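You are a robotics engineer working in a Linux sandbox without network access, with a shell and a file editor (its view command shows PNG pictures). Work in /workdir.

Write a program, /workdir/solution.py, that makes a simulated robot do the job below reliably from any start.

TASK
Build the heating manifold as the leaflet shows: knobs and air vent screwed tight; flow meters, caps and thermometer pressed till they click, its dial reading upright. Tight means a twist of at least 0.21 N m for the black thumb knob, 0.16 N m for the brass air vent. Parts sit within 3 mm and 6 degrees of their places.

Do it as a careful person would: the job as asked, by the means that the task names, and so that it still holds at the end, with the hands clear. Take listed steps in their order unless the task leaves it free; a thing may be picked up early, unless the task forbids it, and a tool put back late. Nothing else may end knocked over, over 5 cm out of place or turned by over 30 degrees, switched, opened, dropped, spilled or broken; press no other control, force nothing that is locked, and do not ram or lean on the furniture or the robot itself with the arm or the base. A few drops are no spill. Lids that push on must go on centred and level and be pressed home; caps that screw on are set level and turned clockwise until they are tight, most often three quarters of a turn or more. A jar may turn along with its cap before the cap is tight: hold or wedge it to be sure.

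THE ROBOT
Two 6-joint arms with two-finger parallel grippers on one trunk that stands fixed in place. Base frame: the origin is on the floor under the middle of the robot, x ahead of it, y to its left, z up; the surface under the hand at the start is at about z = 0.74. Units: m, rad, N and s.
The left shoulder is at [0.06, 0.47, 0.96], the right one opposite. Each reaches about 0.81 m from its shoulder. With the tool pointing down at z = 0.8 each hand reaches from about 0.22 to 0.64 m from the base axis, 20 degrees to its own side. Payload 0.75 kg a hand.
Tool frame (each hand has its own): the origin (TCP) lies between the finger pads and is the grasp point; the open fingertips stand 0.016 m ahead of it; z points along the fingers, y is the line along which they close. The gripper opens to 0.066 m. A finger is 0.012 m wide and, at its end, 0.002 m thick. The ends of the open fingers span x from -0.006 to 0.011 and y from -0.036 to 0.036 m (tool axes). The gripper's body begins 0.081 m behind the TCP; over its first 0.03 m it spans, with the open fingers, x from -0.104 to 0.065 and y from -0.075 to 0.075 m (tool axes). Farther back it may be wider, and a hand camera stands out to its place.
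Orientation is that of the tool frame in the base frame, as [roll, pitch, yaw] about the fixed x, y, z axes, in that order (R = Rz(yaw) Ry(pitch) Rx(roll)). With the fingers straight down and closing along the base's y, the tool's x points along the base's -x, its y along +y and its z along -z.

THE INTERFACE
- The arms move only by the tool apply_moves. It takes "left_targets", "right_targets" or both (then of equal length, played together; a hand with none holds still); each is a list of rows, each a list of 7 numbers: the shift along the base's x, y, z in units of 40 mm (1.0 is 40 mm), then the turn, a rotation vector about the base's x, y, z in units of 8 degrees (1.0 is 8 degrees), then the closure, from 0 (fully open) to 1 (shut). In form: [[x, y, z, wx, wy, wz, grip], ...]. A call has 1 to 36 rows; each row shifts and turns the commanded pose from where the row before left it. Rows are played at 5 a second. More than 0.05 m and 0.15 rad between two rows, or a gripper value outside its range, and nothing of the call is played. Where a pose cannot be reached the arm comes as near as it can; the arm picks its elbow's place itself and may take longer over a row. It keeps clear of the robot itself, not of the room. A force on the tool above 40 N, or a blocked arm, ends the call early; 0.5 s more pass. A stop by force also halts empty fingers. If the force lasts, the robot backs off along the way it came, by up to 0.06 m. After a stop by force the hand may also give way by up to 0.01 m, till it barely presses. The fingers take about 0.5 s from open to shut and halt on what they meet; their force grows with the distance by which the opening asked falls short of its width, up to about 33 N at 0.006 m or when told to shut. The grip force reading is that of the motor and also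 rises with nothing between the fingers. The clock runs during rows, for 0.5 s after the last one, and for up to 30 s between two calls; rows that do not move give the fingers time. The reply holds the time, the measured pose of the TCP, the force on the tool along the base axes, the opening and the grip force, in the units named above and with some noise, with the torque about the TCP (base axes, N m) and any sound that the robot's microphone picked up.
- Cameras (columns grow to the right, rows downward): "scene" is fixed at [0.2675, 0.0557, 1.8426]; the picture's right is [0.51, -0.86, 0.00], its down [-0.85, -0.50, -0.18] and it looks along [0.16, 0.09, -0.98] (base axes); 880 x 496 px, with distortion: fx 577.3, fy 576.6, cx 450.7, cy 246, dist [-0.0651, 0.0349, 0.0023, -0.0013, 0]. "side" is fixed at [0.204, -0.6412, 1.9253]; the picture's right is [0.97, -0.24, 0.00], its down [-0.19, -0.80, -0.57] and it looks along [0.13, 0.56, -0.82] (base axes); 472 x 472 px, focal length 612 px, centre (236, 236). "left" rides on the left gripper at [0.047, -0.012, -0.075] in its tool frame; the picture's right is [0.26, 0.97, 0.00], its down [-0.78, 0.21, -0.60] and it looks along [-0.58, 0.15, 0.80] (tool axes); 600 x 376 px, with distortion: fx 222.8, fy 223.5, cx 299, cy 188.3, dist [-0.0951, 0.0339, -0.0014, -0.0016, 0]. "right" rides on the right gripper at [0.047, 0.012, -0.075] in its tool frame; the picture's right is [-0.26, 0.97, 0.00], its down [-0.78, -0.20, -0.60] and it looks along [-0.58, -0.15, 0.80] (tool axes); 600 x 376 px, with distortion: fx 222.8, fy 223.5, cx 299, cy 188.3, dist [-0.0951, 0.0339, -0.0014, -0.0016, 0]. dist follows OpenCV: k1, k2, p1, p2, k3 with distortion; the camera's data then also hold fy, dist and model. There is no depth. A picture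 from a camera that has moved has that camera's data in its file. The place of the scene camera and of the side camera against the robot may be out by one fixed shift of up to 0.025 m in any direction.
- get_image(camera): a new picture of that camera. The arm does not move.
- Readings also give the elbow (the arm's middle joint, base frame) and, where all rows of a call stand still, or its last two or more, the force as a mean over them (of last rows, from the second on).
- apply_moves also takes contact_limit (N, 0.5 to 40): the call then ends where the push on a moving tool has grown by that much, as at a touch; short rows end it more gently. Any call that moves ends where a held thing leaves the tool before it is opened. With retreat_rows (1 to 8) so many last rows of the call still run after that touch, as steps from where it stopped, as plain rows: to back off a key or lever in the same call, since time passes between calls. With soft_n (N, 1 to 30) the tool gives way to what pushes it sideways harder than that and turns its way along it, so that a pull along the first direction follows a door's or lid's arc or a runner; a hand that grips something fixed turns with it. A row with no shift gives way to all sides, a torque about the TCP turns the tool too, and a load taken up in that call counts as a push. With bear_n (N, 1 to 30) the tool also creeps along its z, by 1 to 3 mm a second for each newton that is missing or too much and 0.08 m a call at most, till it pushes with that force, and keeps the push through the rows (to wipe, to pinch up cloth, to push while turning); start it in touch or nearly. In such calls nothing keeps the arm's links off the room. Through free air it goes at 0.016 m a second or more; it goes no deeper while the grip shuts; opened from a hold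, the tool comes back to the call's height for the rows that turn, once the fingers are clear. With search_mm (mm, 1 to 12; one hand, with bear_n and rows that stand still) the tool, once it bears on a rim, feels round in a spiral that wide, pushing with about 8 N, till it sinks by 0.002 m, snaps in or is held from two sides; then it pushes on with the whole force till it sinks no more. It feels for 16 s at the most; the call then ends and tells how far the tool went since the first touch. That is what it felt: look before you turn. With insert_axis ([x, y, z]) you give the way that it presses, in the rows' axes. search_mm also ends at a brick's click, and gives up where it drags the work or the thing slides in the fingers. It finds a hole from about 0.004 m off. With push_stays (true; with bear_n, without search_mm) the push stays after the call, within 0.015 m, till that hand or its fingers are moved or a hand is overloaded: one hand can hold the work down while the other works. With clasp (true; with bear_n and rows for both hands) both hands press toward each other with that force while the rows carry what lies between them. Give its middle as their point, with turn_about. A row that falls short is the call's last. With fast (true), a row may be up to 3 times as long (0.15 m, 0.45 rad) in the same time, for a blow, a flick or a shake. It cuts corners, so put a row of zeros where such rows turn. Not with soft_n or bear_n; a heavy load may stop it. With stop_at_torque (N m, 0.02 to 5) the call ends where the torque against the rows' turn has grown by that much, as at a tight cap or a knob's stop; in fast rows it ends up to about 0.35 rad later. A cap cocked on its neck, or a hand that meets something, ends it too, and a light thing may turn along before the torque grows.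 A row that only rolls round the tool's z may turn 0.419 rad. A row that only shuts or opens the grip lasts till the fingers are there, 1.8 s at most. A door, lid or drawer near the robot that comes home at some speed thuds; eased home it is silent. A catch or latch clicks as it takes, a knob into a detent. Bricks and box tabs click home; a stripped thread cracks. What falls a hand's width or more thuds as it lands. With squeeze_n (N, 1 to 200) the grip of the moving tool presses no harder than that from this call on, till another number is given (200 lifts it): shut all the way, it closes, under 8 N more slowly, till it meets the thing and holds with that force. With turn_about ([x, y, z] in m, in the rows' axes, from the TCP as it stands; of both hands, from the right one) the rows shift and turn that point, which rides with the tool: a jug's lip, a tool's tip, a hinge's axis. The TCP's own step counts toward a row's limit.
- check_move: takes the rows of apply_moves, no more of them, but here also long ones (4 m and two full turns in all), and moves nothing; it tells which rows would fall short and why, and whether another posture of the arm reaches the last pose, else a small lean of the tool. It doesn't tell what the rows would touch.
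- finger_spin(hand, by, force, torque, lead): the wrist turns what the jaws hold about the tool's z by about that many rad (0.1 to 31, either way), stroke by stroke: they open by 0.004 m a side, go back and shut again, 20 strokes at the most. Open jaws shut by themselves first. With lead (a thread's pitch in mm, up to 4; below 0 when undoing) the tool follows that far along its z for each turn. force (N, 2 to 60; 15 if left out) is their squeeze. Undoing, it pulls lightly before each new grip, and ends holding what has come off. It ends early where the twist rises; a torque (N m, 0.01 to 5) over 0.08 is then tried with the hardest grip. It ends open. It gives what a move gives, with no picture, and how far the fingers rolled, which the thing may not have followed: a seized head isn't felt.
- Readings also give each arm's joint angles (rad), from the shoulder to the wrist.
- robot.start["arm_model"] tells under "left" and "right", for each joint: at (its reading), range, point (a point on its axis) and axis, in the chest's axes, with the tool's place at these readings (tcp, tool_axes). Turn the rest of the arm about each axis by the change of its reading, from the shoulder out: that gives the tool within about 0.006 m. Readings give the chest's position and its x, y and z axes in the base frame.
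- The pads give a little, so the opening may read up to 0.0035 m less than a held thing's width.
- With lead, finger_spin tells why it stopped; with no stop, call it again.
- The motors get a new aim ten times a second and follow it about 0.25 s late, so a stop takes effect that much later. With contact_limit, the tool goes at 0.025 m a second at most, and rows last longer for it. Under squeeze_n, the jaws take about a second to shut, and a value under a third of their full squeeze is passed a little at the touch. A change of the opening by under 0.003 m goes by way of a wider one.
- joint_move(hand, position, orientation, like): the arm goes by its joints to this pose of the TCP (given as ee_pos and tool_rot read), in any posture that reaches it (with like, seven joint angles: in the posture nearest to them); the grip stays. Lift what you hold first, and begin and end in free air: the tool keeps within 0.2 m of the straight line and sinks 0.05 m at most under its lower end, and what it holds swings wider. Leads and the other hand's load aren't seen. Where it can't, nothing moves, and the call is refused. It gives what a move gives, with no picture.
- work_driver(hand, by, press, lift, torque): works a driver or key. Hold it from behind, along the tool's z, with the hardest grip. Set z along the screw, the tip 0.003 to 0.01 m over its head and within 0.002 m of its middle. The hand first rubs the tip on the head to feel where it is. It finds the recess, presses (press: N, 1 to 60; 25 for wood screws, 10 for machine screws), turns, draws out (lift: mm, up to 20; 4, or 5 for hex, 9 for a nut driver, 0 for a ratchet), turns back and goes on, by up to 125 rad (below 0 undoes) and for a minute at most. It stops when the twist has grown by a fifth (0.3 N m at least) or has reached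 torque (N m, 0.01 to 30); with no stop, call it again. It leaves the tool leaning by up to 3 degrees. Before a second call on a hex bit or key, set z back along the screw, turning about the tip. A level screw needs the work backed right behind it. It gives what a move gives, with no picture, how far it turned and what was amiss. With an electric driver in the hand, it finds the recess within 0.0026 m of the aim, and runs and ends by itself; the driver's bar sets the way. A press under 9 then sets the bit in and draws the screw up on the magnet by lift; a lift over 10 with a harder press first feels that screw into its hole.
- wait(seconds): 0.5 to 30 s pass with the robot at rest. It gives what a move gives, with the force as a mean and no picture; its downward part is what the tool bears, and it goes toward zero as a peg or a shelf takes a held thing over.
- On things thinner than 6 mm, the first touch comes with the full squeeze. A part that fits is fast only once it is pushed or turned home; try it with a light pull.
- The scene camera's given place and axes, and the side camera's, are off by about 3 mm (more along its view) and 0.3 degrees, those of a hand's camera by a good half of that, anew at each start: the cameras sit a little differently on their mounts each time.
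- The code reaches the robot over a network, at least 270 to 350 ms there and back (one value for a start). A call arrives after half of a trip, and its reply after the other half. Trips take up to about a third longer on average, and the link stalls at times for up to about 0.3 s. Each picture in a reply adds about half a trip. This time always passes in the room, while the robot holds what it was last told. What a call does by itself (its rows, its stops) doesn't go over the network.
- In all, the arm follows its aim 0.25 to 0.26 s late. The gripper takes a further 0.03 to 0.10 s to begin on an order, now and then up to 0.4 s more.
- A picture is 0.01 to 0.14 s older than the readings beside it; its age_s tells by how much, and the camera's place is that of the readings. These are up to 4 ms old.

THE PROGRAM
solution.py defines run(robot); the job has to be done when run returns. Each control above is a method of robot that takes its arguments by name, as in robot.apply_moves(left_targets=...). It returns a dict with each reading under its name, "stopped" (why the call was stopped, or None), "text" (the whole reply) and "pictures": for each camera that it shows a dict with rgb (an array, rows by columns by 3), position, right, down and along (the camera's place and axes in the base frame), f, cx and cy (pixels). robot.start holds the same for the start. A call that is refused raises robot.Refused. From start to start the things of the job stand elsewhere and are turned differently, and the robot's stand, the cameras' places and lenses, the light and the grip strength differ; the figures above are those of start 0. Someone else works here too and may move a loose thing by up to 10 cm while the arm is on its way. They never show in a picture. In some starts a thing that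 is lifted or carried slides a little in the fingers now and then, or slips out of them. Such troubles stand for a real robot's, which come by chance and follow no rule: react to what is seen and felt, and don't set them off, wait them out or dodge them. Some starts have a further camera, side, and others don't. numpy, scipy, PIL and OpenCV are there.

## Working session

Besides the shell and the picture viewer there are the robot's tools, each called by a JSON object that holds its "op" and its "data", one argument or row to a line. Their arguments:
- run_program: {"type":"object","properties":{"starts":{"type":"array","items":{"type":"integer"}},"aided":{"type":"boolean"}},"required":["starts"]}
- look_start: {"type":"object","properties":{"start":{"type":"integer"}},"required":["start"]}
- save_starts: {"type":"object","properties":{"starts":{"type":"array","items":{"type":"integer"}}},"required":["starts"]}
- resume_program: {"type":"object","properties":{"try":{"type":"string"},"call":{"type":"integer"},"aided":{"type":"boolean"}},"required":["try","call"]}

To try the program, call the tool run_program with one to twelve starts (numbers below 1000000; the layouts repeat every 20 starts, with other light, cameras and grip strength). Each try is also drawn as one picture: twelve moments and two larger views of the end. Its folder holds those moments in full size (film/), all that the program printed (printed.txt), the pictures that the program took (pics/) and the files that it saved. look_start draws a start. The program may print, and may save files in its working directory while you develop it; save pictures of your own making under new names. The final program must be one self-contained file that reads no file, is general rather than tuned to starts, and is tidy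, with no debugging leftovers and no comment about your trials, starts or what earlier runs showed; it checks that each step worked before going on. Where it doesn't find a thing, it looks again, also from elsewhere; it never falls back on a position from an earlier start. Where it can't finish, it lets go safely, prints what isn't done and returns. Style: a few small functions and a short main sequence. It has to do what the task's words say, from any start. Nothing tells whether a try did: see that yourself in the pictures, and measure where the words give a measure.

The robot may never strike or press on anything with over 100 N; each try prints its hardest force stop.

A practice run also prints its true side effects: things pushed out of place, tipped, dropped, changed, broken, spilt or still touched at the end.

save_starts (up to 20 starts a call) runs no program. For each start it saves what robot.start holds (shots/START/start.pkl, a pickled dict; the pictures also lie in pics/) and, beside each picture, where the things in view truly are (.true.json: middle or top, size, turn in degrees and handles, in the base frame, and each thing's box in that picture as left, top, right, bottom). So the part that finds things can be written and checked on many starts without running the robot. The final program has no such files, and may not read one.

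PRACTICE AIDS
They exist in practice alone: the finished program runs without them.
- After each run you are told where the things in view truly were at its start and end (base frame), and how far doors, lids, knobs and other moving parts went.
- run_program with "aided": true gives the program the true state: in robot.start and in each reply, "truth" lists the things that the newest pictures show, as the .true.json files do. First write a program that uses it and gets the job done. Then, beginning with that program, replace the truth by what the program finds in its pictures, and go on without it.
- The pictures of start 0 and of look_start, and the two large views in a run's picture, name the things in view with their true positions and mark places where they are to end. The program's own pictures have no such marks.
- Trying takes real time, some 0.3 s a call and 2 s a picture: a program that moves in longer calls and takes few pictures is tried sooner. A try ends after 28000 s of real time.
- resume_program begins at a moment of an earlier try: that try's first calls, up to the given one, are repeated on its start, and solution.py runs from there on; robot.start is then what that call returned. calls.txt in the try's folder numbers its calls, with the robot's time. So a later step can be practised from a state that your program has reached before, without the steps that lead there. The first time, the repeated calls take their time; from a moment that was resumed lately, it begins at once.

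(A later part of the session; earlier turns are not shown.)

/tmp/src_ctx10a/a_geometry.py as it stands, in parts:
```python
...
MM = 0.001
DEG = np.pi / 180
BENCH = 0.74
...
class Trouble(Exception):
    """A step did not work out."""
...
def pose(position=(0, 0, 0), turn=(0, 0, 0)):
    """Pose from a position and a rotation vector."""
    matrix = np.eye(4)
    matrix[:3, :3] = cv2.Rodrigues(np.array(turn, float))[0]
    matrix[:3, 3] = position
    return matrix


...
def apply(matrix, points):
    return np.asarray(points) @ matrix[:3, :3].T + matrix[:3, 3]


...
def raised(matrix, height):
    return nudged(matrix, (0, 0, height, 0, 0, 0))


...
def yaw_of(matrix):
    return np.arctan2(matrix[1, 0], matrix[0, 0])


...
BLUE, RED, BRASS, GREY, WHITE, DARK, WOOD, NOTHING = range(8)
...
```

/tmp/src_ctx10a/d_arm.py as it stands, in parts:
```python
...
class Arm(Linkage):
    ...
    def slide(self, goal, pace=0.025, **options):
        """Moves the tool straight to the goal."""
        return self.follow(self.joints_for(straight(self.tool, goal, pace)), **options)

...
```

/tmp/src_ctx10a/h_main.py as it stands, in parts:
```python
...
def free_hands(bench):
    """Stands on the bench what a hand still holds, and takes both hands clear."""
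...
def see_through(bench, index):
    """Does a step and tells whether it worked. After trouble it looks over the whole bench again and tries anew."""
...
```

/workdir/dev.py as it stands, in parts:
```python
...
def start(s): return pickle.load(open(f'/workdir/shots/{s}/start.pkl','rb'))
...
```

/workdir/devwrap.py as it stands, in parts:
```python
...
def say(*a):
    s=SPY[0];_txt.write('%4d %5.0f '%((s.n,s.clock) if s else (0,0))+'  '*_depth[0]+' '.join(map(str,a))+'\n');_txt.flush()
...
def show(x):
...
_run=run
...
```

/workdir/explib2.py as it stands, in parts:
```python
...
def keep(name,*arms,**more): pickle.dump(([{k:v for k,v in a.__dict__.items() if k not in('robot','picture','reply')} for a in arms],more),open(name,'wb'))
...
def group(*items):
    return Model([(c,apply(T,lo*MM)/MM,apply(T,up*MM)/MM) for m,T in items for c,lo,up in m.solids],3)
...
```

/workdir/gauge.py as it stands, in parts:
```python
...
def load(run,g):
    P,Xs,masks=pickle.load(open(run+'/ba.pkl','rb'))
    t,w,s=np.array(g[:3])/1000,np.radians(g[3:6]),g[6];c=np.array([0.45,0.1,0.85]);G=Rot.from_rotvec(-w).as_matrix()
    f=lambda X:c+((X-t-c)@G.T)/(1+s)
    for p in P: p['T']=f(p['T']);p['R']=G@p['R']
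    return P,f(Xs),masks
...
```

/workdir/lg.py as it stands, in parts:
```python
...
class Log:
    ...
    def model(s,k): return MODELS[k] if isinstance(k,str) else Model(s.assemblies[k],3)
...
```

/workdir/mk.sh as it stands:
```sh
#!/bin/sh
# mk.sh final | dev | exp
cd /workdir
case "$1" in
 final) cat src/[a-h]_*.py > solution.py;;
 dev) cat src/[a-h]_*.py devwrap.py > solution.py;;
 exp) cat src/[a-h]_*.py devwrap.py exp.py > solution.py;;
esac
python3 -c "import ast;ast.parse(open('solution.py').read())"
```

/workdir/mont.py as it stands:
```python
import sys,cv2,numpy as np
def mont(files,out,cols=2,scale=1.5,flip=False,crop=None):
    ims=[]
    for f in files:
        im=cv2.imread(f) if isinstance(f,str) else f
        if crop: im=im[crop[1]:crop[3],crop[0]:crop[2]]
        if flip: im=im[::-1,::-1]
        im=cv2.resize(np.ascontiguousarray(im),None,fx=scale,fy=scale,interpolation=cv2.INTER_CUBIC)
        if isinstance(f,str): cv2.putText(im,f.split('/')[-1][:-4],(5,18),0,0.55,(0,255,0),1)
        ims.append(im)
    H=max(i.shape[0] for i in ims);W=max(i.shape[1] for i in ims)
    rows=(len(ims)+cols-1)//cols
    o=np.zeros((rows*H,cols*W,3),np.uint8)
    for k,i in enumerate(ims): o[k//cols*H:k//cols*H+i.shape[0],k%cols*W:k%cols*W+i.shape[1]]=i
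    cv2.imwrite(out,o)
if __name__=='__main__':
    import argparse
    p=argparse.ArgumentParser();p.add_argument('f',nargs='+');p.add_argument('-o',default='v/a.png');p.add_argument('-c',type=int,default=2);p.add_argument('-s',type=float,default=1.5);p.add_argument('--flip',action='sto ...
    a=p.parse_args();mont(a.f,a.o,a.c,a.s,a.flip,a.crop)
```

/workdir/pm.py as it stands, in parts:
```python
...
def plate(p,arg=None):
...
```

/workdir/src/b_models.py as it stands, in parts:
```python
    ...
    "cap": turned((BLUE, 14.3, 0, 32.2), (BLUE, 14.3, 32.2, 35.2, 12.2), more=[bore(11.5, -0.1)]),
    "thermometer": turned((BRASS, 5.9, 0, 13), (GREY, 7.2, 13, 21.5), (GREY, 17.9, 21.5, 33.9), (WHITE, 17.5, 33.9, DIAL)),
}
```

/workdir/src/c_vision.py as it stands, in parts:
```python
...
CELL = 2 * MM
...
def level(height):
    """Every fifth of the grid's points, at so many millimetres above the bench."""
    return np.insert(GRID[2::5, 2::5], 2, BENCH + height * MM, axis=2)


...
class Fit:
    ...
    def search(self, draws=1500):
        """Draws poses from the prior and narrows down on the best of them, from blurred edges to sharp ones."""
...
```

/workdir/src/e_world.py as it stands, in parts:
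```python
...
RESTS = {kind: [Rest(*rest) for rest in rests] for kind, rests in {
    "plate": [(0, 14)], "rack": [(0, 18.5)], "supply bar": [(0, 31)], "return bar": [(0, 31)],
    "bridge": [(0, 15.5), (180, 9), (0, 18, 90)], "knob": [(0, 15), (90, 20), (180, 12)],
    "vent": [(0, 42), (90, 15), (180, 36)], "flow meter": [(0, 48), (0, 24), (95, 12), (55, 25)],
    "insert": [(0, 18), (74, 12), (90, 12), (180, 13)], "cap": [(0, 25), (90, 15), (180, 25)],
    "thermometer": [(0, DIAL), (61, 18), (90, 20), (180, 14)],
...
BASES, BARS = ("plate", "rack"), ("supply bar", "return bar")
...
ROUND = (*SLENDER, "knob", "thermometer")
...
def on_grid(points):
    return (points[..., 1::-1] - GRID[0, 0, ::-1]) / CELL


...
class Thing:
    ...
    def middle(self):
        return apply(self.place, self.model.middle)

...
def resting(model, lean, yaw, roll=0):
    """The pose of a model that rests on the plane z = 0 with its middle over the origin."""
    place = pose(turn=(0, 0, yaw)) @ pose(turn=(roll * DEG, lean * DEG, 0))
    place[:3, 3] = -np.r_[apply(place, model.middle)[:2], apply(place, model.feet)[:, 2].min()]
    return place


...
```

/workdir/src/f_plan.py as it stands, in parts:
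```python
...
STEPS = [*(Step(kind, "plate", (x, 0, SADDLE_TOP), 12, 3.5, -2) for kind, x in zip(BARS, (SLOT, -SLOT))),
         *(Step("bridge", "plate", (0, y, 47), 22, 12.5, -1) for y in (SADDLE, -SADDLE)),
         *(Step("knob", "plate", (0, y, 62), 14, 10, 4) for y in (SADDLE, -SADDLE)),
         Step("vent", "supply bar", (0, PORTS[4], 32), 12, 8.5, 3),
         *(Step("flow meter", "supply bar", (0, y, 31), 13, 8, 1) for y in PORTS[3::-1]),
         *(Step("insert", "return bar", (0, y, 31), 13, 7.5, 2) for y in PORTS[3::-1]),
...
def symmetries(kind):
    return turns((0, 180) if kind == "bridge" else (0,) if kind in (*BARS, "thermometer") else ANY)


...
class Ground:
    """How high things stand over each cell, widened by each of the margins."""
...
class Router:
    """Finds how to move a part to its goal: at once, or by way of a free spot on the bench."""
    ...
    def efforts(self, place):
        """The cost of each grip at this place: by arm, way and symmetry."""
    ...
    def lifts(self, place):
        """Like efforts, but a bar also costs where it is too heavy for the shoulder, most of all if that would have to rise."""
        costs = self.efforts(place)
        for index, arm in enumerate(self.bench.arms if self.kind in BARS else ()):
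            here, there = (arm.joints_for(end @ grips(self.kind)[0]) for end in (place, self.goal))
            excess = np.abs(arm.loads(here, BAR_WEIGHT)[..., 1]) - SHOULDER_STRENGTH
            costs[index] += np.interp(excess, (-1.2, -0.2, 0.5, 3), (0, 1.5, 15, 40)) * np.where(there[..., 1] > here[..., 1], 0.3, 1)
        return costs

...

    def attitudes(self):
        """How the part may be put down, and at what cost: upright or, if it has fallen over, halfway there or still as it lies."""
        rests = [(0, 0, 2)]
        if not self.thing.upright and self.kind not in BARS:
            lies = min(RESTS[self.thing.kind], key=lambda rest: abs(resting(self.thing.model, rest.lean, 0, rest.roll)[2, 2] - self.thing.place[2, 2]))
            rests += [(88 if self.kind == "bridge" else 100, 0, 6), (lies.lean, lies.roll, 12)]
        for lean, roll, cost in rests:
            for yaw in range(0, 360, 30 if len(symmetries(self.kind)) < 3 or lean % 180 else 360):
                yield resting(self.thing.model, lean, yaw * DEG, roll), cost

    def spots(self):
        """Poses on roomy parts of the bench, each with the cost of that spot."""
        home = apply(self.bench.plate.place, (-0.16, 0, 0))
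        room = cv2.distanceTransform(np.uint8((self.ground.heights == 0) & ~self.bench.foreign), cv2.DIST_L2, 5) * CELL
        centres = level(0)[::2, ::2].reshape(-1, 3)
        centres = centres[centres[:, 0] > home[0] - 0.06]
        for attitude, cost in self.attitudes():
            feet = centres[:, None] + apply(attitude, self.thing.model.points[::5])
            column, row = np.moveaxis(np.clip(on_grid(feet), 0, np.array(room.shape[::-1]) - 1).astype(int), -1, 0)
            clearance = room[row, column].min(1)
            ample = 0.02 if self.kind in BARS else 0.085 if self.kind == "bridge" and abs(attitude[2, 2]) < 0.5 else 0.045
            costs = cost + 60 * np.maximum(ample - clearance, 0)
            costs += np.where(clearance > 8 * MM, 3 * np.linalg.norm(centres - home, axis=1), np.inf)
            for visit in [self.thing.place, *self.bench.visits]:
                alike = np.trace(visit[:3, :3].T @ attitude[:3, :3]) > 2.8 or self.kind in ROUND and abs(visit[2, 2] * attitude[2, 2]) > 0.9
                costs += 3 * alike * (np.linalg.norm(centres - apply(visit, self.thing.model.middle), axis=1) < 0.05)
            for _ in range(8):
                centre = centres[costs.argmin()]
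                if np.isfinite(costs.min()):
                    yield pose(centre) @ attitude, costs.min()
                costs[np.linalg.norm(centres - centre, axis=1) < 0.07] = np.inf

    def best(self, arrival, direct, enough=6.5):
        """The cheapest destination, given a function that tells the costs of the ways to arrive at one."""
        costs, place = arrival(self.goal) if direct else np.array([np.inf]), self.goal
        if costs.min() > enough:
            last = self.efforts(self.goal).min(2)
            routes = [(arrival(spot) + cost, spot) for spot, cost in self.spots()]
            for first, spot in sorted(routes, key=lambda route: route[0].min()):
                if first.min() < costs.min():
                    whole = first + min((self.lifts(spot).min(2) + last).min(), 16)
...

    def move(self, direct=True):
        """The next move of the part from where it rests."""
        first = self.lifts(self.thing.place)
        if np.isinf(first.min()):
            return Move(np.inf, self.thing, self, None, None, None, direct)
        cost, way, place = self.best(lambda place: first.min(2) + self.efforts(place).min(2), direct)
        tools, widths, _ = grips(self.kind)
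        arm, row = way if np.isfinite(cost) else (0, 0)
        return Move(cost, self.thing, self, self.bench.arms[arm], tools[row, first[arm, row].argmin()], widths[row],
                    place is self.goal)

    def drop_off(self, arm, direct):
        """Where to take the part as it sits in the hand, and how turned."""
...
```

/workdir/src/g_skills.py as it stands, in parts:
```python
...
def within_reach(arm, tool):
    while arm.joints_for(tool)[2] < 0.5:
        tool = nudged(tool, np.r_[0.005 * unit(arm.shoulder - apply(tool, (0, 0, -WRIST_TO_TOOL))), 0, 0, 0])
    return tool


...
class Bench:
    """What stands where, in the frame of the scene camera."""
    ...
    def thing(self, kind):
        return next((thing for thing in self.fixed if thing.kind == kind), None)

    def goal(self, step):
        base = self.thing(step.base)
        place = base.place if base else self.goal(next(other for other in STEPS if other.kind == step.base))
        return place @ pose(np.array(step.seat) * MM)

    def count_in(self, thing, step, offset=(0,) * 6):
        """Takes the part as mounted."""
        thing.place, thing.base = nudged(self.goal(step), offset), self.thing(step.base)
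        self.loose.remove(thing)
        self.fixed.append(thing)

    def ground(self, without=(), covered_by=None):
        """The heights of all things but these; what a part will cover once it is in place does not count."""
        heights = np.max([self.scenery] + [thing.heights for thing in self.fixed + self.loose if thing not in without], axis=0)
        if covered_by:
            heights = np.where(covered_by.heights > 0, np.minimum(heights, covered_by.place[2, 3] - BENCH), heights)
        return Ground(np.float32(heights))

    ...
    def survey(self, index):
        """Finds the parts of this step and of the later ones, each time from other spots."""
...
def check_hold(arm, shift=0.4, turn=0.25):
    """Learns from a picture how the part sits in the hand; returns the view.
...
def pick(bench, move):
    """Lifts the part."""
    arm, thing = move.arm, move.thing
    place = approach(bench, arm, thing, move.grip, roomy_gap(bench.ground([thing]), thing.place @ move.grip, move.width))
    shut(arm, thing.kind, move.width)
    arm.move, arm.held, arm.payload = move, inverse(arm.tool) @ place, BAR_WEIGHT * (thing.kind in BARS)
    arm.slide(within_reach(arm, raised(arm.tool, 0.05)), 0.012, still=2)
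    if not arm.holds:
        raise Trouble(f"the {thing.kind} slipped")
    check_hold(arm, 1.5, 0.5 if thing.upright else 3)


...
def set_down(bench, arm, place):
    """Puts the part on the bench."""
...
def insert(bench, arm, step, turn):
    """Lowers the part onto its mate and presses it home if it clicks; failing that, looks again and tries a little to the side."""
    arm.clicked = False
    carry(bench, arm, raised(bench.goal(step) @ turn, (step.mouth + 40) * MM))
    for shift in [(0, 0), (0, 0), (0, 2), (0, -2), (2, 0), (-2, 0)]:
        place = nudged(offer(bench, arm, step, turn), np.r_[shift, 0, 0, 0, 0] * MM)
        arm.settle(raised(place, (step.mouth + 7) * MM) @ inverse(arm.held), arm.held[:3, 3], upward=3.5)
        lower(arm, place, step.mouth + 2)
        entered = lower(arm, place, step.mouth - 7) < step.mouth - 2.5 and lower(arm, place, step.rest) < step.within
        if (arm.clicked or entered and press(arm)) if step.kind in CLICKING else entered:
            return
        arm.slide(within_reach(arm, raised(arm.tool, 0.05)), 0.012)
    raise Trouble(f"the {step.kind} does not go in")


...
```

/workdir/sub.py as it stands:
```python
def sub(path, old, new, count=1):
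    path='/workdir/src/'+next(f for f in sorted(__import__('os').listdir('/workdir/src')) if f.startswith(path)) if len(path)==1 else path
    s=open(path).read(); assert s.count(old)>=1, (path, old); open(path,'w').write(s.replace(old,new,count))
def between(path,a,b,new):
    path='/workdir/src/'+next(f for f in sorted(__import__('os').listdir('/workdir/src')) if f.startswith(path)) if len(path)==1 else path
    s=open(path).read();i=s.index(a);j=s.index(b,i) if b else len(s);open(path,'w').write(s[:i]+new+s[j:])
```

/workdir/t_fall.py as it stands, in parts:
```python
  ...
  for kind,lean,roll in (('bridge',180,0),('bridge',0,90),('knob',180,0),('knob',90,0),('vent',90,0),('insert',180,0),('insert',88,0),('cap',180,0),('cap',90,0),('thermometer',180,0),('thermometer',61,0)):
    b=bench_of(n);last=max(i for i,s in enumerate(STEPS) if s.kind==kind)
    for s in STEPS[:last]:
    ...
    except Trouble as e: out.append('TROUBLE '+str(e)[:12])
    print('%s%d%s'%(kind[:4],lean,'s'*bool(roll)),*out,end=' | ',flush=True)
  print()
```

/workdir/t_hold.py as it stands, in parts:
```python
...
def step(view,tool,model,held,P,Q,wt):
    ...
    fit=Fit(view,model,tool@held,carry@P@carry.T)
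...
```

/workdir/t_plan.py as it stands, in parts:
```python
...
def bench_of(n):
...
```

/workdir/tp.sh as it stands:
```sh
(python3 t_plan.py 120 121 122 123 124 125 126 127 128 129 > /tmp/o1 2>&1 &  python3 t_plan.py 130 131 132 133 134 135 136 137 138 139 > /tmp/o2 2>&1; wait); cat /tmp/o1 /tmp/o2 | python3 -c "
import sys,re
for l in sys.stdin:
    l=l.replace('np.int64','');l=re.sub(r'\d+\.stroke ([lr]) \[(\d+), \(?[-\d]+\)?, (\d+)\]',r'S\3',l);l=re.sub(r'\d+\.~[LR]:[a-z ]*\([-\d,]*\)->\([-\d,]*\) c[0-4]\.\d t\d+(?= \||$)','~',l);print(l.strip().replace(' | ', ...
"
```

```bash
cd /workdir && cat lg.py | head -60; python3 - <<'EOF'
import pickle
L=pickle.load(open('runs/029_start1026/log.pkl','rb'))
for n,name,kw,r in L['calls']:
    if n in (363,418,419,529,576): print(n,r.get('left_gripper_width'),r.get('left_ft_force'),r.get('left_ee_pos'),r.get('left_joint angles'))
EOF
python3 lg.py 029_1026 123 124 145 146
```

```text
# python3 lg.py RUN fit-numbers...  -> v/a.png
import os;os.environ['OPENBLAS_NUM_THREADS']='1'
exec(open('/workdir/replay.py').read())
from mont import mont
import sys
class Log:
    def __init__(s,folder):
        s.folder=glob.glob('/workdir/runs/'+folder.replace('_','*start'))[0] if not folder.startswith('runs') else folder;s.__dict__.update(pickle.load(open(s.folder+'/log.pkl','rb')))
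        s.files=dict(zip([c[0] for c in s.calls if c[1]=='get_image'],pic_files(s.folder)))
    def pic(s,no): return read_pic(s.files[no[0]] if no[0] else f'{s.folder}/pics/000_{no[1]}.png')
    def model(s,k): return MODELS[k] if isinstance(k,str) else Model(s.assemblies[k],3)
    def view(s,e):
        occ=[]
        for k,p in e['occ']:
            if isinstance(k,str): occ.append((MODELS[k],p))
            else: occ.append((finger_model(k[1],True),p))
        return View(s.pic(e['no']),e['camera'],occ)
    def render(s,i,crop=True,guess=False):
        e=s.events[i];v=s.view(e);m=s.model(e['kind']);o=Outline(v,m,e['place'],900);px=np.clip(v.project(apply(e['place'],m.corners)),0,v.size)
        c=(px.min(0)+px.max(0))/2;h=max(50,.6*np.ptp(px[:,0]),.96*np.ptp(px[:,1]))
        if not crop or h>220: c,h=v.size/2,v.size[0]/2
        W,H=600,376;sc=W/2/h;M=np.array([[sc,0,W/2-sc*c[0]],[0,sc,H/2-sc*c[1]]]);im=cv2.warpAffine((255*(v.picture['rgb']/255.)**.75).astype(np.uint8),M,(W,H),flags=cv2.INTER_CUBIC)
        for oo,col in [(o,(0,255,0))]+[(Outline(v,m,e['guess'],500),(255,0,255))]*guess:
            for p in (oo.pixels*sc+M[:,2]).round().astype(int):
                if 0<=min(p) and p[0]<W and p[1]<H: im[p[1],p[0]:p[0]+2]=col
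        cv2.putText(im,'#%d n%d %s %.2f'%(i,e['n'],e['kind'],e['score']),(3,14),0,.5,(0,255,255),1);return im[...,::-1].copy()
    def truth(s,n,name):
        for c in s.calls:
            if c[0]==n: return [(t['centre'],t.get('yaw'),t.get('tilt')) for t in c[3].get('truth',[]) if name in t['name']]
if __name__=='__main__':
    ims=[]
    for a in sys.argv[1:]:
        if '_' in a: L=Log(a)
        elif a[0]=='n': ims.append(cv2.resize((255*(L.pic((int(a[1:]),))['rgb']/255.)**.75).astype(np.uint8)[...,::-1],(600,376)))
        else: ims.append(L.render(int(a.strip('fg')),'f' not in a,'g' in a))
    mont(ims,'/workdir/v/a.png',2 if len(ims)<5 else 3,1 if len(ims)<5 else .7)
363 0.0147 [0.7, -0.5, 3.2] [0.624, 0.3683, 0.772] [-0.033, 0.965, 0.0, 1.134, 0.759, 1.058, -1.801]
418 0.0371 [-1.7, -0.4, 1.6] [0.3206, 0.4711, 0.7554] [-0.176, 0.648, 0.0, 1.958, 0.237, 1.239, 0.204]
419 0.0345 [-6.4, -1.6, 1.8] [0.3207, 0.4712, 0.7554] [-0.176, 0.648, 0.0, 1.958, 0.237, 1.239, 0.204]
529 0.0343 [-1.2, -0.6, 5.0] [0.3212, 0.4729, 0.7557] [-0.18, 0.646, 0.0, 1.958, 0.236, 1.239, 0.199]
576 0.0344 [-2.8, -0.7, 4.4] [0.3203, 0.4737, 0.7561] [-0.178, 0.646, 0.0, 1.958, 0.227, 1.239, 0.206]
```

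View /workdir/v/a.png

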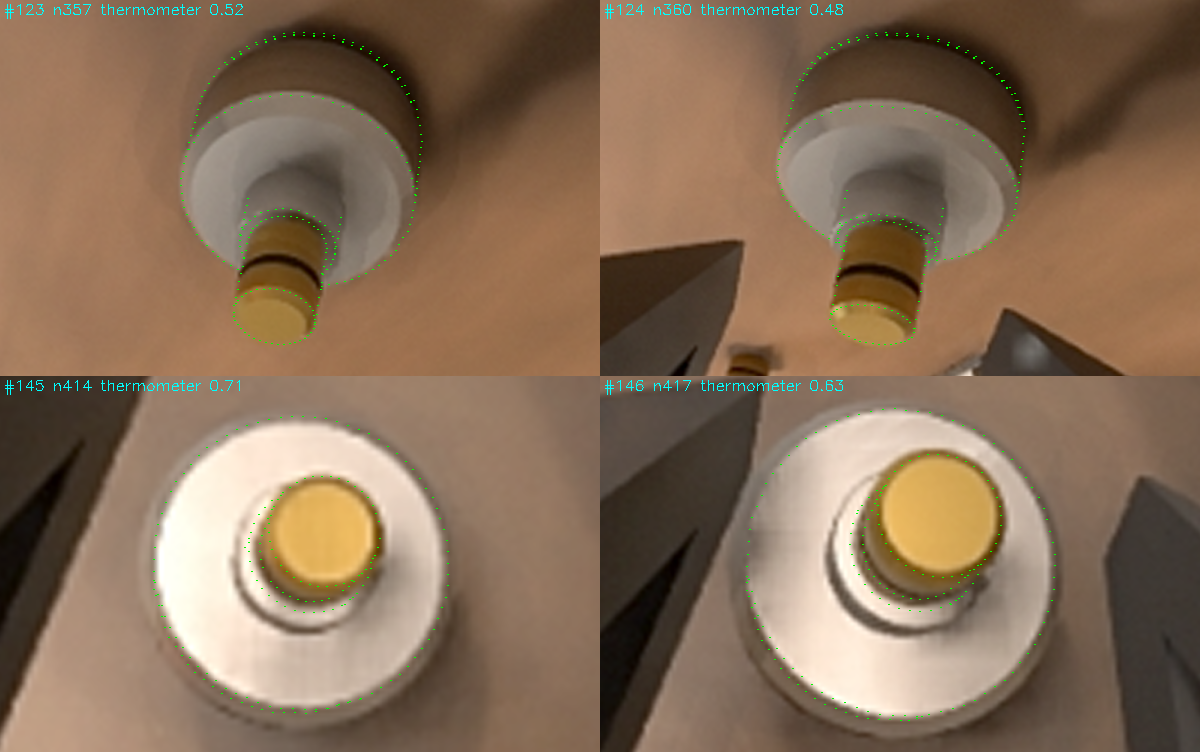

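```bash
cd /workdir && cp -r src /tmp/src_ctx11a && cat > /tmp/a.py <<'EOF'
exec(open('sub.py').read())
sub('b','''(GREY, 7.2, 13, 21.5), (GREY, 17.9, 21.5, 33.9), (WHITE, 17.5, 33.9, DIAL)),''','''(GREY, 7.2, 13, 21.5), (WHITE, 16.2, 21.5, 21.6), (GREY, 16.3, 21.6, 23.2, 17.9),
                          (GREY, 17.9, 23.2, 33.9), (WHITE, 17.5, 33.9, DIAL)),''')
sub('e','"knob": [(0, 15), (90, 20), (180, 12)]','"knob": [(0, 15), (39, 15), (90, 20), (180, 12)]')
between('f','    def attitudes(self):','    def move(self','''    def attitudes(self):
        """How the part may be put down, the best first: upright or, if it has fallen over, halfway there or still as it lies.

        Each is the lean at which it is let go, the lean at which it comes to rest, and its roll.
        """
        yield 0, 0, 0
        if not self.thing.upright and self.kind not in BARS:
            rise = self.thing.place[2, 2]
            lies = min(RESTS[self.thing.kind], key=lambda rest: abs(resting(self.thing.model, rest.lean, 0, rest.roll)[2, 2] - rise))
            if lies.lean == 180:
                yield (88, 0, 0) if self.kind == "bridge" else (100, 90, 0)
            yield lies.lean, lies.lean, lies.roll

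    def spots(self, attitude):
        """Roomy spots on the bench for the part in this attitude, each with its cost."""
        home = apply(self.bench.plate.place, (-0.16, 0, 0))
        room = cv2.distanceTransform(np.uint8((self.ground.heights == 0) & ~self.bench.foreign), cv2.DIST_L2, 5) * CELL
        centres = level(0)[::2, ::2].reshape(-1, 3)
        centres = centres[centres[:, 0] > home[0] - 0.06]
        feet = centres[:, None] + apply(attitude, self.thing.model.points[::5])
        column, row = np.moveaxis(np.clip(on_grid(feet), 0, np.array(room.shape[::-1]) - 1).astype(int), -1, 0)
        clearance = room[row, column].min(1)
        ample = 0.02 if self.kind in BARS else 0.085 if self.kind == "bridge" and abs(attitude[2, 2]) < 0.5 else 0.045
        costs = 60 * np.maximum(ample - clearance, 0) + np.where(clearance > 8 * MM, 3 * np.linalg.norm(centres - home, axis=1), np.inf)
        for visit in [self.thing.place, *self.bench.visits]:
            alike = np.trace(visit[:3, :3].T @ attitude[:3, :3]) > 2.8 or self.kind in ROUND and abs(visit[2, 2] * attitude[2, 2]) > 0.9
            costs += 3 * alike * (np.linalg.norm(centres - apply(visit, self.thing.model.middle), axis=1) < 0.05)
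        for _ in range(8):
            centre = centres[costs.argmin()]
            if np.isfinite(costs.min()):
                yield pose(centre), costs.min()
            costs[np.linalg.norm(centres - centre, axis=1) < 0.07] = np.inf

    @functools.cached_property
    def stops(self):
        """Poses in which the part may be put down, each with the cost of the rest of its way."""
        stops, exits = [], self.efforts(self.goal).min(2)
        for lean, final, roll in self.attitudes():
            exits = np.min([exits] + [self.efforts(place).min(2) + cost for place, cost in stops], axis=0)
            limit = 16 + min((cost for _, cost in stops), default=0)
            for yaw in range(0, 360, 30 if len(symmetries(self.kind)) < 3 or lean % 180 else 360):
                attitude, settled = (resting(self.thing.model, angle, yaw * DEG, roll) for angle in (lean, final))
                stops += [(spot @ attitude, cost + (4 if lean or roll else 2) + min((self.lifts(spot @ settled).min(2) + exits).min(), limit))
                          for spot, cost in self.spots(attitude)]
        return stops

    def best(self, arrival, direct, enough=6.5):
        """The cheapest destination, given a function that tells the costs of the ways to arrive at one."""
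        costs, place = arrival(self.goal) if direct else np.array([np.inf]), self.goal
        for stop, rest in sorted(self.stops, key=lambda stop: stop[1]) if costs.min() > enough else ():
            if rest < costs.min():
                costs, place = min((costs, place), (arrival(stop) + rest, stop), key=lambda route: route[0].min())
        return costs.min(), np.unravel_index(costs.argmin(), costs.shape), place

''')
EOF
python3 - < /tmp/a.py; cat t_plan.py | head -30; sed -i "s/print('%s%d%s'%(kind\[:4\],lean,'s'\*bool(roll)),\*out,end/print('%s%d%s'%(kind[:4],lean,'s'*bool(roll)),*out,'%.0fs'%(time.time()-t0),end/; s/^    b=bench_of(n);last/    t0=time.time();b=bench_of(n);last/" t_fall.py; (python3 t_fall.py 120 121 122 > /tmp/o1 2>&1 & python3 t_fall.py 133 134 135 > /tmp/o2 2>&1; wait); cat /tmp/o1 /tmp/o2
```

```text
import os;os.environ['OPENBLAS_NUM_THREADS']='1'
exec(open('replay.py').read())
import sys
cv2.setNumThreads(1)
class Fk: pass
def bench_of(n):
    d=pickle.load(open(f'v/found{n}.pkl','rb'));r=Fk();r.start=pickle.load(open(f'shots/{n}/start.pkl','rb'));b=Bench(r)
    for a,e in zip(b.arms,d['errors']): a.errors=e
    b.plate=Thing('plate',d['plate']);b.fixed=[b.plate]+[Thing(k,p) for k,p,s in d['found'] if k=='rack'];b.loose=[Thing(k,p) for k,p,s in d['found'] if k!='rack'];b.foreign=d['foreign'];b.scenery=d['scenery'];b.scenery[:60]=np.where(b.scenery[:60]>.5,1,0);b.scenery[GRID[:,0,0]<PLATFORM_EDGE+np.mean([a.errors[12] for a in b.arms])]=PLATFORM_HEIGHT;return b
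def tilt(T): return np.degrees(np.arccos(np.clip(-T[2,2],-1,1)))
def simulate(n,verbose=False,b=None,first=0,last=20):
    b=b or bench_of(n);R=np.random.default_rng(int(n));out=[];t=time.time();moves=0
    try:
      for i,step in list(enumerate(STEPS))[first:last]:
        b.visits=[]
        for k in range(8):
            m=next_move(b,i);a=m.arm;a.move,a.held=m,inverse(m.grip);P=pose(apply(inverse(a.held),PAD));a.held=a.held@P@pose(R.normal(0,.001,3),R.normal(0,2*DEG,3)*(1,1,.3))@inverse(P);ld=abs(a.loads(a.joints_for(m.thing.place@m.grip),6)[1]);place,turn=m.router.drop_off(a,m.direct);moves+=1;own=place is m.router.goal
            T0=m.thing.place@m.grip;T1=place@turn@m.grip;g=m.router.ground
            c=[g.crowding(T[None],hand_points(m.width,m.width+GAP))[0] for T in (T0,T1)]
            line='%s%s:%s(%.0f,%.0f)%s c%.1f t%.0f'%('' if own else '~',a.name[0].upper(),m.thing.kind[:5],*(m.thing.middle[:2]*1000),'' if own else '->(%.0f,%.0f)'%tuple(place[:2,3]*1000),m.cost,tilt(T1))+(' crowd%s/%s'%tuple(c) if max(c)>1 else '')
            line+=" L%.1f/%.1f e%.2f"%(ld,abs(a.loads(a.joints_for(T1),6)[1]),min(a.joints_for(raised(T,.1))[2] for T in (T0,T1))) if m.thing.kind in BARS else ""
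            if verbose or not own or m.cost>6.5 or max(c)>1 or m.thing.kind in BARS: out.append('%d.'%i+line)
            m.thing.place=place@turn;b.visits.append(place)
            if not m.thing.upright:
                lean=next((r.lean for r in RESTS[m.thing.kind] if 60<r.lean<120),90);z=m.thing.place[:3,2];m.thing.place=pose((*m.thing.middle[:2],BENCH))@resting(m.thing.model,lean,np.arctan2(z[1],z[0]))
            if own: break
        else: raise Trouble('loop')
        m.thing.place=b.goal(step)@turn
        if step.kind in TORQUES:
            s=best_stroke(b,m.thing)
brid180 88:c15 0:c2 6s | brid0s 90:c27 0:c3 3s | knob180 100:c12 0:c3 7s | knob90 90:c11 0:c3 5s | vent90 0:c3 0s | inse180 100:c17 0:c6 5s | inse88 TROUBLE no way to ta 0s | cap180 100:c11 0:c3 6s | cap90 0:c5 0:c0 3s | ther180 100:c31 0:c21 0:c2 8s | ther61 61:c29 0:c21 0:c1 5s | 
brid180 88:c13 0:c1 5s | brid0s 90:c27 0:c1 3s | knob180 100:c11 0:c3 6s | knob90 0:c3 1s | vent90 0:c5 1s | inse180 100:c13 0:c6 5s | inse88 0:c6 0s | cap180 100:c11 0:c3 6s | cap90 0:c5 0s | ther180 100:c31 0:c21 0:c0 8s | ther61 0:c26 0:c1 3s | 
brid180 88:c13 0:c1 6s | brid0s 90:c26 0:c0 4s | knob180 100:c12 0:c3 7s | knob90 0:c3 1s | vent90 0:c3 1s | inse180 100:c18 0:c6 7s | inse88 TROUBLE no way to ta 0s | cap180 100:c12 0:c3 6s | cap90 0:c5 0:c0 3s | ther180 100:c31 0:c21 0:c0 8s | ther61 0:c21 0:c0 3s | 
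brid180 88:c13 0:c1 6s | brid0s 90:c25 0:c1 4s | knob180 100:c12 0:c3 7s | knob90 0:c6 0s | vent90 ! 0:c4 1s | inse180 ! TROUBLE no way to ta 0s | inse88 ! TROUBLE no way to ta 0s | cap180 100:c11 0:c3 6s | cap90 0:c6 0:c0 3s | ther180 TROUBLE no way to ta 0s | ther61 TROUBLE no way to ta 0s | 
brid180 88:c15 0:c3 5s | brid0s 90:c27 0:c3 3s | knob180 100:c11 0:c3 7s | knob90 0:c3 0s | vent90 0:c9 5s | inse180 100:c13 0:c6 5s | inse88 90:c11 0:c6 3s | cap180 100:c11 0:c3 6s | cap90 0:c6 0:c0 3s | ther180 100:c31 0:c21 0:c1 8s | ther61 0:c31 0:c1 3s | 
brid180 88:c15 0:c3 5s | brid0s 90:c28 0:c3 3s | knob180 100:c12 0:c3 6s | knob90 0:c3 0s | vent90 0:c3 0s | inse180 100:c13 0:c6 6s | inse88 0:c6 0s | cap180 100:c11 0:c3 9s | cap90 0:c5 0:c0 4s | ther180 100:c33 0:c21 0:c1 7s | ther61 61:c35 0:c21 0:c1 5s | 
```

```bash
cd /workdir && cat > /tmp/a.py <<'EOF'
import sys
exec(open('t_plan.py').read().split("if __name__")[0])
for n,kind in (('120','insert'),('122','insert'),('133','thermometer')):
    b=bench_of(n);last=max(i for i,s in enumerate(STEPS) if s.kind==kind)
    for s in STEPS[:last]:
        t=next(t for t in b.loose if t.kind==s.kind);b.count_in(t,s)
    t=next(t for t in b.loose if t.kind==kind);m=t.middle.copy();print(n,kind,m.round(3),'plate',b.plate.place[:2,3].round(3),'rack',b.thing('rack').place[:2,3].round(3),round(yaw_of(b.thing('rack').place)/DEG))
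    for lean in (74,90,180) if kind=='insert' else (61,90,180):
      out=[]
      for yaw in range(0,360,30):
        t.place=pose((*m[:2],BENCH))@resting(t.model,lean,yaw*DEG);r=Router(b,t,b.goal(STEPS[last]));c=r.efforts(t.place).min()
        r.ground=Ground(0*r.ground.heights);out.append('%.0f/%.0f'%(c,r.efforts(t.place).min()))
      print('  ',lean,*out)
EOF
python3 - < /tmp/a.py
```

```text
120 insert [0.535 0.259 0.754] plate [0.542 0.094] rack [0.464 0.339] 0
   74 7/0 inf/0 11/0 1/0 10/0 inf/0 10/0 inf/0 8/0 8/0 8/0 inf/0
   90 3/1 inf/1 inf/1 2/1 inf/1 inf/1 3/1 inf/1 inf/1 6/1 inf/1 inf/1
   180 3/1 3/1 3/1 3/1 3/1 3/1 3/1 3/1 3/1 3/1 3/1 3/1
122 insert [ 0.381 -0.033  0.754] plate [0.465 0.035] rack [0.387 0.28 ] 0
   74 9/1 11/1 inf/1 10/0 inf/0 6/0 1/0 6/0 inf/0 10/0 inf/0 11/1
   90 7/1 inf/1 inf/1 5/1 inf/1 7/1 1/1 7/1 inf/1 5/1 inf/1 inf/1
   180 7/1 7/1 7/1 7/1 7/1 7/1 7/1 7/1 7/1 7/1 7/1 7/1
133 thermometer [0.627 0.134 0.755] plate [0.533 0.063] rack [0.455 0.308] 0
   61 inf/3 inf/4 inf/6 inf/4 inf/2 inf/4 inf/2 inf/5 inf/6 inf/4 inf/3 inf/2
   90 inf/2 inf/5 inf/6 inf/4 inf/2 inf/2 inf/2 inf/4 inf/6 inf/4 inf/2 inf/3
   180 inf/2 inf/2 inf/2 inf/2 inf/2 inf/2 inf/2 inf/2 inf/2 inf/2 inf/2 inf/2
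```

```bash
cd /workdir && grep -nE "TROUBLE|next_move|!!" runs/029_start206/log.txt | sed -E 's/ +/ /g; s/-0\.0/0/g' | cut -c1-170 | head -30; cat jq.py | head -20
```

```text
74: 37 109 next_move 0 -> Move(0.7 supply bar(358.9 42.7 740.0|0.2 0 y3.6) L tilt25 w21 own)
92: 48 156 !! apply_moves stopped in row 16 (left hand): the held thing left the tool; the commanded pose is now the measured one | 
93: 48 156 TROUBLE in travel : stopped in row 16 (left hand): the held thing left the tool; the commanded pose is now the measured one
137: 86 261 next_move 0 -> Move(46.7 supply bar(638.2 46.7 740.2|-0.1 -0.2 y2.8) L tilt45 w21 own)
155: 96 303 !! apply_moves stopped in row 14 (left hand): the force on the tool passed its limit at 40 N (the readings are from after the stop); the commanded pose is now
156: 96 303 TROUBLE in travel : stopped in row 14 (left hand): the force on the tool passed its limit at 40 N (the readings are from after the stop); the commanded pose i
160: 97 307 !! apply_moves None | left hand out of reach, approached as far as the arm can: row 10 (row 10: joint 2 at its end (1 is at the shoulder); short by 0.007 m an
161: 98 308 !! apply_moves stopped in row 1 (left hand): the force on the tool passed its limit at 40 N (the readings are from after the stop); the commanded pose is now 
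162: 98 308 TROUBLE in travel : stopped in row 1 (left hand): the force on the tool passed its limit at 40 N (the readings are from after the stop); the commanded pose is
165: 99 311 !! apply_moves None | left hand out of reach, approached as far as the arm can: row 8 (row 8: the arm is stretched; short by 0.006 m and 0.035 rad)
166: 100 312 !! apply_moves stopped in row 2 (left hand): the force on the tool passed its limit at 40 N (the readings are from after the stop); the commanded pose is now
167: 100 312 TROUBLE in travel : stopped in row 2 (left hand): the force on the tool passed its limit at 40 N (the readings are from after the stop); the commanded pose i
216: 144 428 TROUBLE in next_move : no supply bar in sight
256: 179 540 TROUBLE in next_move : no supply bar in sight
296: 214 649 TROUBLE in next_move : no supply bar in sight
# python3 jq.py 026_171 from to arm: commanded (accumulated) against measured
import os;os.environ['OPENBLAS_NUM_THREADS']='1'
exec(open('core.py').read())
import sys
np.set_printoptions(precision=1,suppress=True,linewidth=200)
def track(run,arm):
    f=glob.glob('runs/'+run.replace('_','*start'))[0];L=pickle.load(open(f+'/log.pkl','rb'));K=Linkage(L['start'],arm);T=toolpose(L['start'],arm);out=[]
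    for n,name,kw,r in L['calls']:
        if arm+'_targets' not in kw: continue
        qs=[K.unchain(T)]
        for row in kw[arm+'_targets']: T=nudged(T,np.r_[np.array(row[:3])*.04,np.array(row[3:6])*8*DEG]);qs.append(K.unchain(T))
        M=toolpose(r,arm);odd=bool(r['stopped']) or 'out of reach' in r['text']
        if odd: T=M
        out.append(dict(n=n,cmd=np.array(qs),q=K.unchain(M),T=T,M=M,odd=odd,r=r,kw=kw))
    return K,out
if __name__=='__main__':
    K,out=track(sys.argv[1],sys.argv[4])
    for o in out:
        if int(sys.argv[2])<=o['n']<=int(sys.argv[3]): print(o['n'],len(o['cmd'])-1,'cmd z %.1f meas z %.1f'%(o['T'][2,3]*1e3,o['M'][2,3]*1e3),'dcmd',(o['cmd'][-1]-o['cmd'][0])[:3]*1e3,'meas-cmd',(o['q']-o['cmd'][-1])*1e3,'q %.2f %.2f'%tuple(o['q'][1:3]),'L%.1f'%K.loads(o['q'])[1],'!'*o['odd'])
```

```bash
cd /workdir && cat > /tmp/a.py <<'EOF'
exec(open('sub.py').read())
sub('f','''np.interp(excess, (-1.2, -0.2, 0.5, 3), (0, 1.5, 15, 40)) * np.where(there[..., 1] > here[..., 1], 0.3, 1)''','''np.interp(excess, (-1.2, -0.2, 0.5, 2.2), (0, 1.5, 15, 30), right=np.inf) * np.where(there[..., 1] > here[..., 1], 0.3, 1)''')
sub('g','''        arm.slide(within_reach(arm, raised(arm.tool, 0.05)), 0.012)
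    raise Trouble(f"the {step.kind} does not go in")''','''        arm.slide(within_reach(arm, raised(arm.tool, 0.05)), 0.012, still=2)
        check_hold(arm, 1, 0.7)
    raise Trouble(f"the {step.kind} does not go in")''')
EOF
python3 - < /tmp/a.py; cat > exp.py <<'EOF'

def attempt(bench,f,*a):
    try: f(*a);return True
    except (Trouble,bench.robot.Refused) as e:
        say('FAILED',e);free_hands(bench);return False
def router_of(bench,thing): return Router(bench,thing,bench.goal(next(s for s in STEPS if s.kind==thing.kind)))
def shift(bench,thing,lean):
    router=router_of(bench,thing)
    if thing.kind=='thermometer': router.kind='fallen thermometer'
    router.stops=[(spot@a,c) for a in [resting(thing.model,lean,yaw*DEG) for yaw in range(0,360,30)] for spot,c in router.spots(a)]
    move=router.move(direct=False);say('SHIFT',lean,show(move))
    if np.isinf(move.cost): raise Trouble('no way')
    pick(bench,move);place,turn=router.drop_off(move.arm,False);set_down(bench,move.arm,place@turn)
def report(bench):
    print(bench.robot.n,[(t.kind,int(np.degrees(np.arccos(t.place[2,2])))) for t in bench.loose if not t.upright],len(bench.loose))
def toppled(robot,odd):
    global next_move
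    first=[0,1,2,3,4,6,11,15,19];STEPS[:]=[STEPS[i] for i in first+[i for i in range(20) if i not in first]]
    bench=Bench(robot)
    for i in range(4): see_through(bench,i)
    for kind,lean in (('insert',76),('knob',80),('cap',80),('thermometer',80),('vent',80)):
        things=[t for t in bench.loose if t.kind==kind and t.upright]
        if things: attempt(bench,shift,bench,min(things,key=lambda t:router_of(bench,t).efforts(t.place).min()),lean)
    bench.survey(4);report(bench)
    for thing in list(bench.loose):
        lean=({'insert':168,'thermometer':150} if odd else {'knob':160,'cap':165}).get(thing.kind)
        if lean and abs(thing.place[2,2])<0.8: attempt(bench,shift,bench,thing,lean)
    bench.survey(4);report(bench);keep=next_move
    def next_move(bench,index):
        own=[t for t in bench.loose if t.kind==STEPS[index].kind]
        if not hasattr(bench,'pet') or bench.pet[0]!=index: bench.pet=(index,[t.middle for t in own if t.upright] if any(not t.upright for t in own) else [])
        others=[t for t in own if any(np.linalg.norm(t.middle-m)<.01 for m in bench.pet[1])]
        bench.loose=[t for t in bench.loose if t not in others];bench.fixed+=others
        try: return keep(bench,index)
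        finally: bench.fixed=[t for t in bench.fixed if t not in others];bench.loose+=others
    for i in range(4,9): print(STEPS[i].kind,see_through(bench,i),robot.n)
    free_hands(bench)
def MAIN(robot):
    import re
    n=int(re.search(r'start(\d+)',os.getcwd()).group(1))
    return toppled(robot,n%2) if n>=1000 else _run(robot)
EOF
sh mk.sh exp; time sh tp.sh | cut -c1-330
```

```text
Still running in the background as job /tmp/bash_jobs.1000/f2902590781d (pid 23067).
```

```bash
cat /tmp/bash_jobs.1000/f2902590781d/std*
```

```text
real	16m18.550s
user	27m46.807s
sys	0m13.366s
120 moves 25 20s 0.~L:cap(658,38)->(664,424) c7.9 t44 0.L:suppl(389,107) c1.3 t25 L11.7/15.5 e0.99 1.L:retur(305,43) c0.1 t10 L12.5/14.8 e1.00 ~ ~ S90 S80 16.R:cap(425,-181) c4.0 t41 crowd0.0/1.2 ~ ~
121 moves 26 66s 0.~L:knob(602,40)->(424,424) c6.2 t41 0.~L:suppl(365,21)->(524,477) c5.3 t18 L13.9/11.8 e1.38 0.L:suppl(524,484) c1.1 t25 L13.3/15.3 e1.07 1.L:retur(220,52) c0.5 t10 L12.6/14.6 e1.00 ~ 3.~R:bridg(563,-103)->(304,-16) c5.3 t18 S90 17.~R:cap(305,-157)->(339,-125) c11.5 t37 18.~R:cap(447,-253)->(315,149) c11.1 t37
122 moves 26 87s 0.~L:cap(602,-7)->(324,-196) c8.2 t44 0.L:suppl(311,11) c0.8 t25 L12.8/15.4 e1.01 1.L:retur(231,34) c0.1 t10 L11.9/14.8 e1.00 ~ ~ S90 16.~R:cap(362,-286)->(333,-191) c11.4 t37 16.R:cap(324,-176) c2.7 t49 crowd0.0/3.0 17.~R:cap(469,-276)->(333,-191) c11.9 t37 18.~L:cap(620,144)->(315,129) c11.5 t43
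123 moves 23 26s 0.L:suppl(401,13) c2.5 t36 L13.9/15.6 e1.10 1.L:retur(313,58) c0.3 t18 L12.2/15.2 e1.02 ~ ~ S100 S80 10.L:flow (384,418) c6.7 t62 crowd3.3/0.0 18.R:cap(587,-133) c6.1 t49 crowd0.0/1.2 ~
124 moves 27 81s 0.~L:cap(617,47)->(544,441) c12.9 t31 0.L:suppl(326,34) c0.8 t25 L12.5/15.3 e1.05 1.L:retur(258,56) c0.5 t10 L12.4/14.8 e1.02 ~ ~ S90 10.~L:inser(598,99)->(324,44) c5.2 t31 16.~R:cap(602,-92)->(335,-121) c11.1 t43 17.~R:cap(279,-270)->(353,-151) c11.5 t37 18.~R:cap(248,-147)->(353,-151) c11.1 t37
125 moves 26 146s 0.L:suppl(343,55) c0.7 t25 L12.3/15.3 e1.05 1.~L:bridg(391,3)->(344,64) c7.4 t10 crowd3.0/0.0 1.L:retur(264,-18) c2.6 t31 L13.8/14.9 e0.93 ~ S90 10.L:flow (543,411) c6.3 t56 crowd3.0/0.0 15.~R:cap(325,-251)->(315,129) c11.3 t37 16.~R:cap(447,-171)->(315,-41) c11.5 t31 17.~R:cap(602,-116)->(333,-151) c11.8 t43 1
126 moves 26 82s 0.~L:cap(596,39)->(524,427) c12.9 t31 0.L:suppl(341,62) c0.7 t25 L12.6/15.3 e1.07 1.L:retur(257,77) c0.1 t10 L11.7/14.7 e1.05 ~ S90 16.~R:cap(306,-128)->(309,-107) c11.3 t37 17.~R:cap(663,-163)->(315,-101) c11.7 t43 18.~R:cap(593,-89)->(333,-131) c11.4 t43 ~
127 moves 25 60s 0.L:suppl(329,31) c0.8 t25 L13.2/15.4 e1.04 1.L:retur(224,5) c0.4 t10 L13.5/14.8 e1.02 ~ ~ 6.L:vent(386,234) c10.6 t50 crowd7.0/0.0 S90 9.~L:inser(578,86)->(304,64) c5.9 t31 17.~R:cap(310,-209)->(295,129) c11.5 t37 18.~R:cap(596,-102)->(313,-111) c11.4 t43
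128 moves 27 64s 0.~L:cap(620,34)->(484,441) c12.8 t37 0.L:suppl(343,81) c0.7 t25 L11.8/15.4 e1.01 1.L:retur(261,59) c0.1 t10 L11.9/14.8 e1.00 ~ 3.~R:bridg(239,-210)->(304,-16) c6.3 t10 ~ S90 17.~L:cap(340,-113)->(335,149) c11.5 t43 18.~R:cap(477,-158)->(359,-125) c11.3 t43 19.~L:therm(606,436)->(324,64) c20.5 t18
129 moves 25 82s 0.~L:knob(592,-22)->(484,544) c11.2 t49 0.L:suppl(336,89) c0.3 t18 L11.9/14.8 e1.11 1.L:retur(247,115) c0.0 t0 L10.9/14.4 e1.03 ~ S100 S90 16.~R:cap(414,-204)->(295,-61) c11.5 t37 17.~R:cap(300,-266)->(304,67) c11.7 t37 18.~R:cap(429,-130)->(304,67) c11.7 t37
130 moves 26 108s 0.~L:cap(581,-7)->(544,407) c13.4 t31 0.L:suppl(324,51) c0.7 t25 L12.3/15.3 e1.05 1.L:retur(257,51) c0.5 t10 L13.1/14.5 e1.01 ~ ~ S90 10.L:flow (243,401) c6.8 t56 crowd3.0/0.0 16.~R:cap(581,-314)->(353,-171) c11.6 t43 17.~R:cap(488,-192)->(295,149) c11.9 t37 18.~R:cap(439,-199)->(295,149) c11.4 t37
131 moves 27 111s 0.~L:flow (386,83)->(644,304) c6.2 t41 0.L:suppl(341,51) c0.8 t25 L12.2/15.3 e1.06 1.L:retur(254,5) c0.1 t10 L12.9/14.7 e1.04 ~ ~ S90 14.L:inser(622,111) c4.6 t41 crowd1.2/0.0 15.~R:cap(452,-316)->(353,-151) c11.4 t37 16.~R:cap(592,-204)->(335,-121) c11.4 t43 17.~R:cap(507,-241)->(359,-145) c11.9 t43 18.~R:cap(
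132 moves 25 77s 0.~R:cap(615,-22)->(464,-176) c8.5 t44 0.L:suppl(336,41) c0.7 t25 L12.5/15.2 e1.08 1.L:retur(223,37) c0.3 t10 L12.1/14.8 e0.98 ~ S90 16.~R:cap(229,-235)->(309,-127) c11.2 t37 16.R:cap(324,-136) c2.7 t49 crowd0.0/3.0 17.~R:cap(216,-288)->(309,-127) c11.7 t37 18.~R:cap(235,-154)->(295,149) c11.7 t37
133 moves 28 127s 0.~L:therm(627,134)->(344,444) c7.4 t31 crowd0.0/3.3 0.~L:cap(658,41)->(439,513) c16.3 t31 0.~L:suppl(391,91)->(371,84) c5.5 t10 L13.1/14.0 e1.15 0.L:suppl(364,84) c3.0 t36 L11.8/15.7 e1.08 1.L:retur(294,70) c0.4 t18 L11.8/15.2 e1.00 ~ ~ S100 S80 16.~R:cap(381,-245)->(393,-131) c11.1 t37 17.~R:cap(573,-308)->(3
134 moves 26 85s 0.L:suppl(385,111) c0.9 t25 L12.1/15.5 e1.01 1.L:retur(274,109) c0.1 t10 L11.1/14.8 e1.03 ~ S90 S80 16.~R:cap(432,-135)->(315,149) c11.6 t37 17.~R:cap(523,-101)->(364,104) c11.7 t37 17.~L:cap(364,104)->(324,182) c9.0 t0 18.~R:cap(724,-173)->(419,-105) c12.6 t37 ~
135 moves 27 82s 0.~L:cap(647,80)->(384,227) c13.3 t31 crowd0.0/7.0 0.L:suppl(380,28) c1.3 t31 L13.6/15.2 e1.16 1.L:retur(309,114) c0.1 t10 L11.6/14.8 e1.01 ~ ~ S90 S80 16.~L:cap(316,-63)->(315,169) c11.6 t43 17.~R:cap(518,-79)->(355,109) c11.3 t37 18.~R:cap(585,-124)->(339,-25) c11.3 t43 19.~L:therm(641,225)->(364,124) c6.2 t36
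136 moves 26 107s 0.L:suppl(322,29) c0.7 t25 L12.9/15.3 e1.06 1.L:retur(230,66) c0.1 t10 L11.5/14.7 e1.04 ~ S90 10.~L:flow (581,362)->(264,133) c9.9 t5 14.~L:inser(552,300)->(264,117) c8.3 t16 16.~R:cap(403,-170)->(295,-101) c11.7 t37 17.~R:cap(312,-226)->(295,149) c11.5 t37 18.~R:cap(579,-187)->(319,-125) c11.5 t37
137 moves 27 123s 0.~L:knob(584,-16)->(544,424) c8.8 t44 0.L:suppl(341,101) c2.7 t25 L13.9/15.3 e0.97 1.L:retur(266,32) c0.1 t10 L13.0/14.8 e1.02 ~ S90 9.~L:cap(585,90)->(304,144) c14.5 t37 crowd1.2/0.0 15.~L:cap(304,144)->(264,142) c8.8 t0 16.~R:cap(641,-190)->(264,124) c11.1 t37 17.~R:cap(487,-187)->(339,-125) c11.7 t43 18.~R:
138 moves 26 57s 0.~L:inser(671,122)->(324,-156) c8.1 t41 0.~L:cap(645,36)->(364,424) c9.6 t50 0.~L:suppl(414,-1)->(444,477) c9.7 t31 L14.3/9.2 e1.42 0.L:suppl(444,484) c2.7 t41 L12.6/15.6 e1.12 1.L:retur(299,50) c0.4 t18 L12.3/15.3 e0.97 ~ ~ S100 S80 18.~R:cap(334,-300)->(309,95) c10.8 t37 19.L:therm(622,202) c5.7 t25 crowd0.0/
139 moves 28 99s 0.~L:cap(652,71)->(329,633) c14.1 t31 0.L:suppl(361,162) c0.3 t18 L11.0/15.1 e1.01 1.L:retur(289,142) c0.1 t0 L11.1/14.6 e0.97 ~ 2.~L:cap(654,185)->(295,209) c13.0 t43 3.~R:bridg(557,-56)->(324,44) c7.4 t36 ~ S90 S90 17.~R:cap(401,-146)->(289,75) c11.3 t37 18.~R:cap(624,-191)->(319,-85) c11.2 t43 19.~L:therm(720
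```

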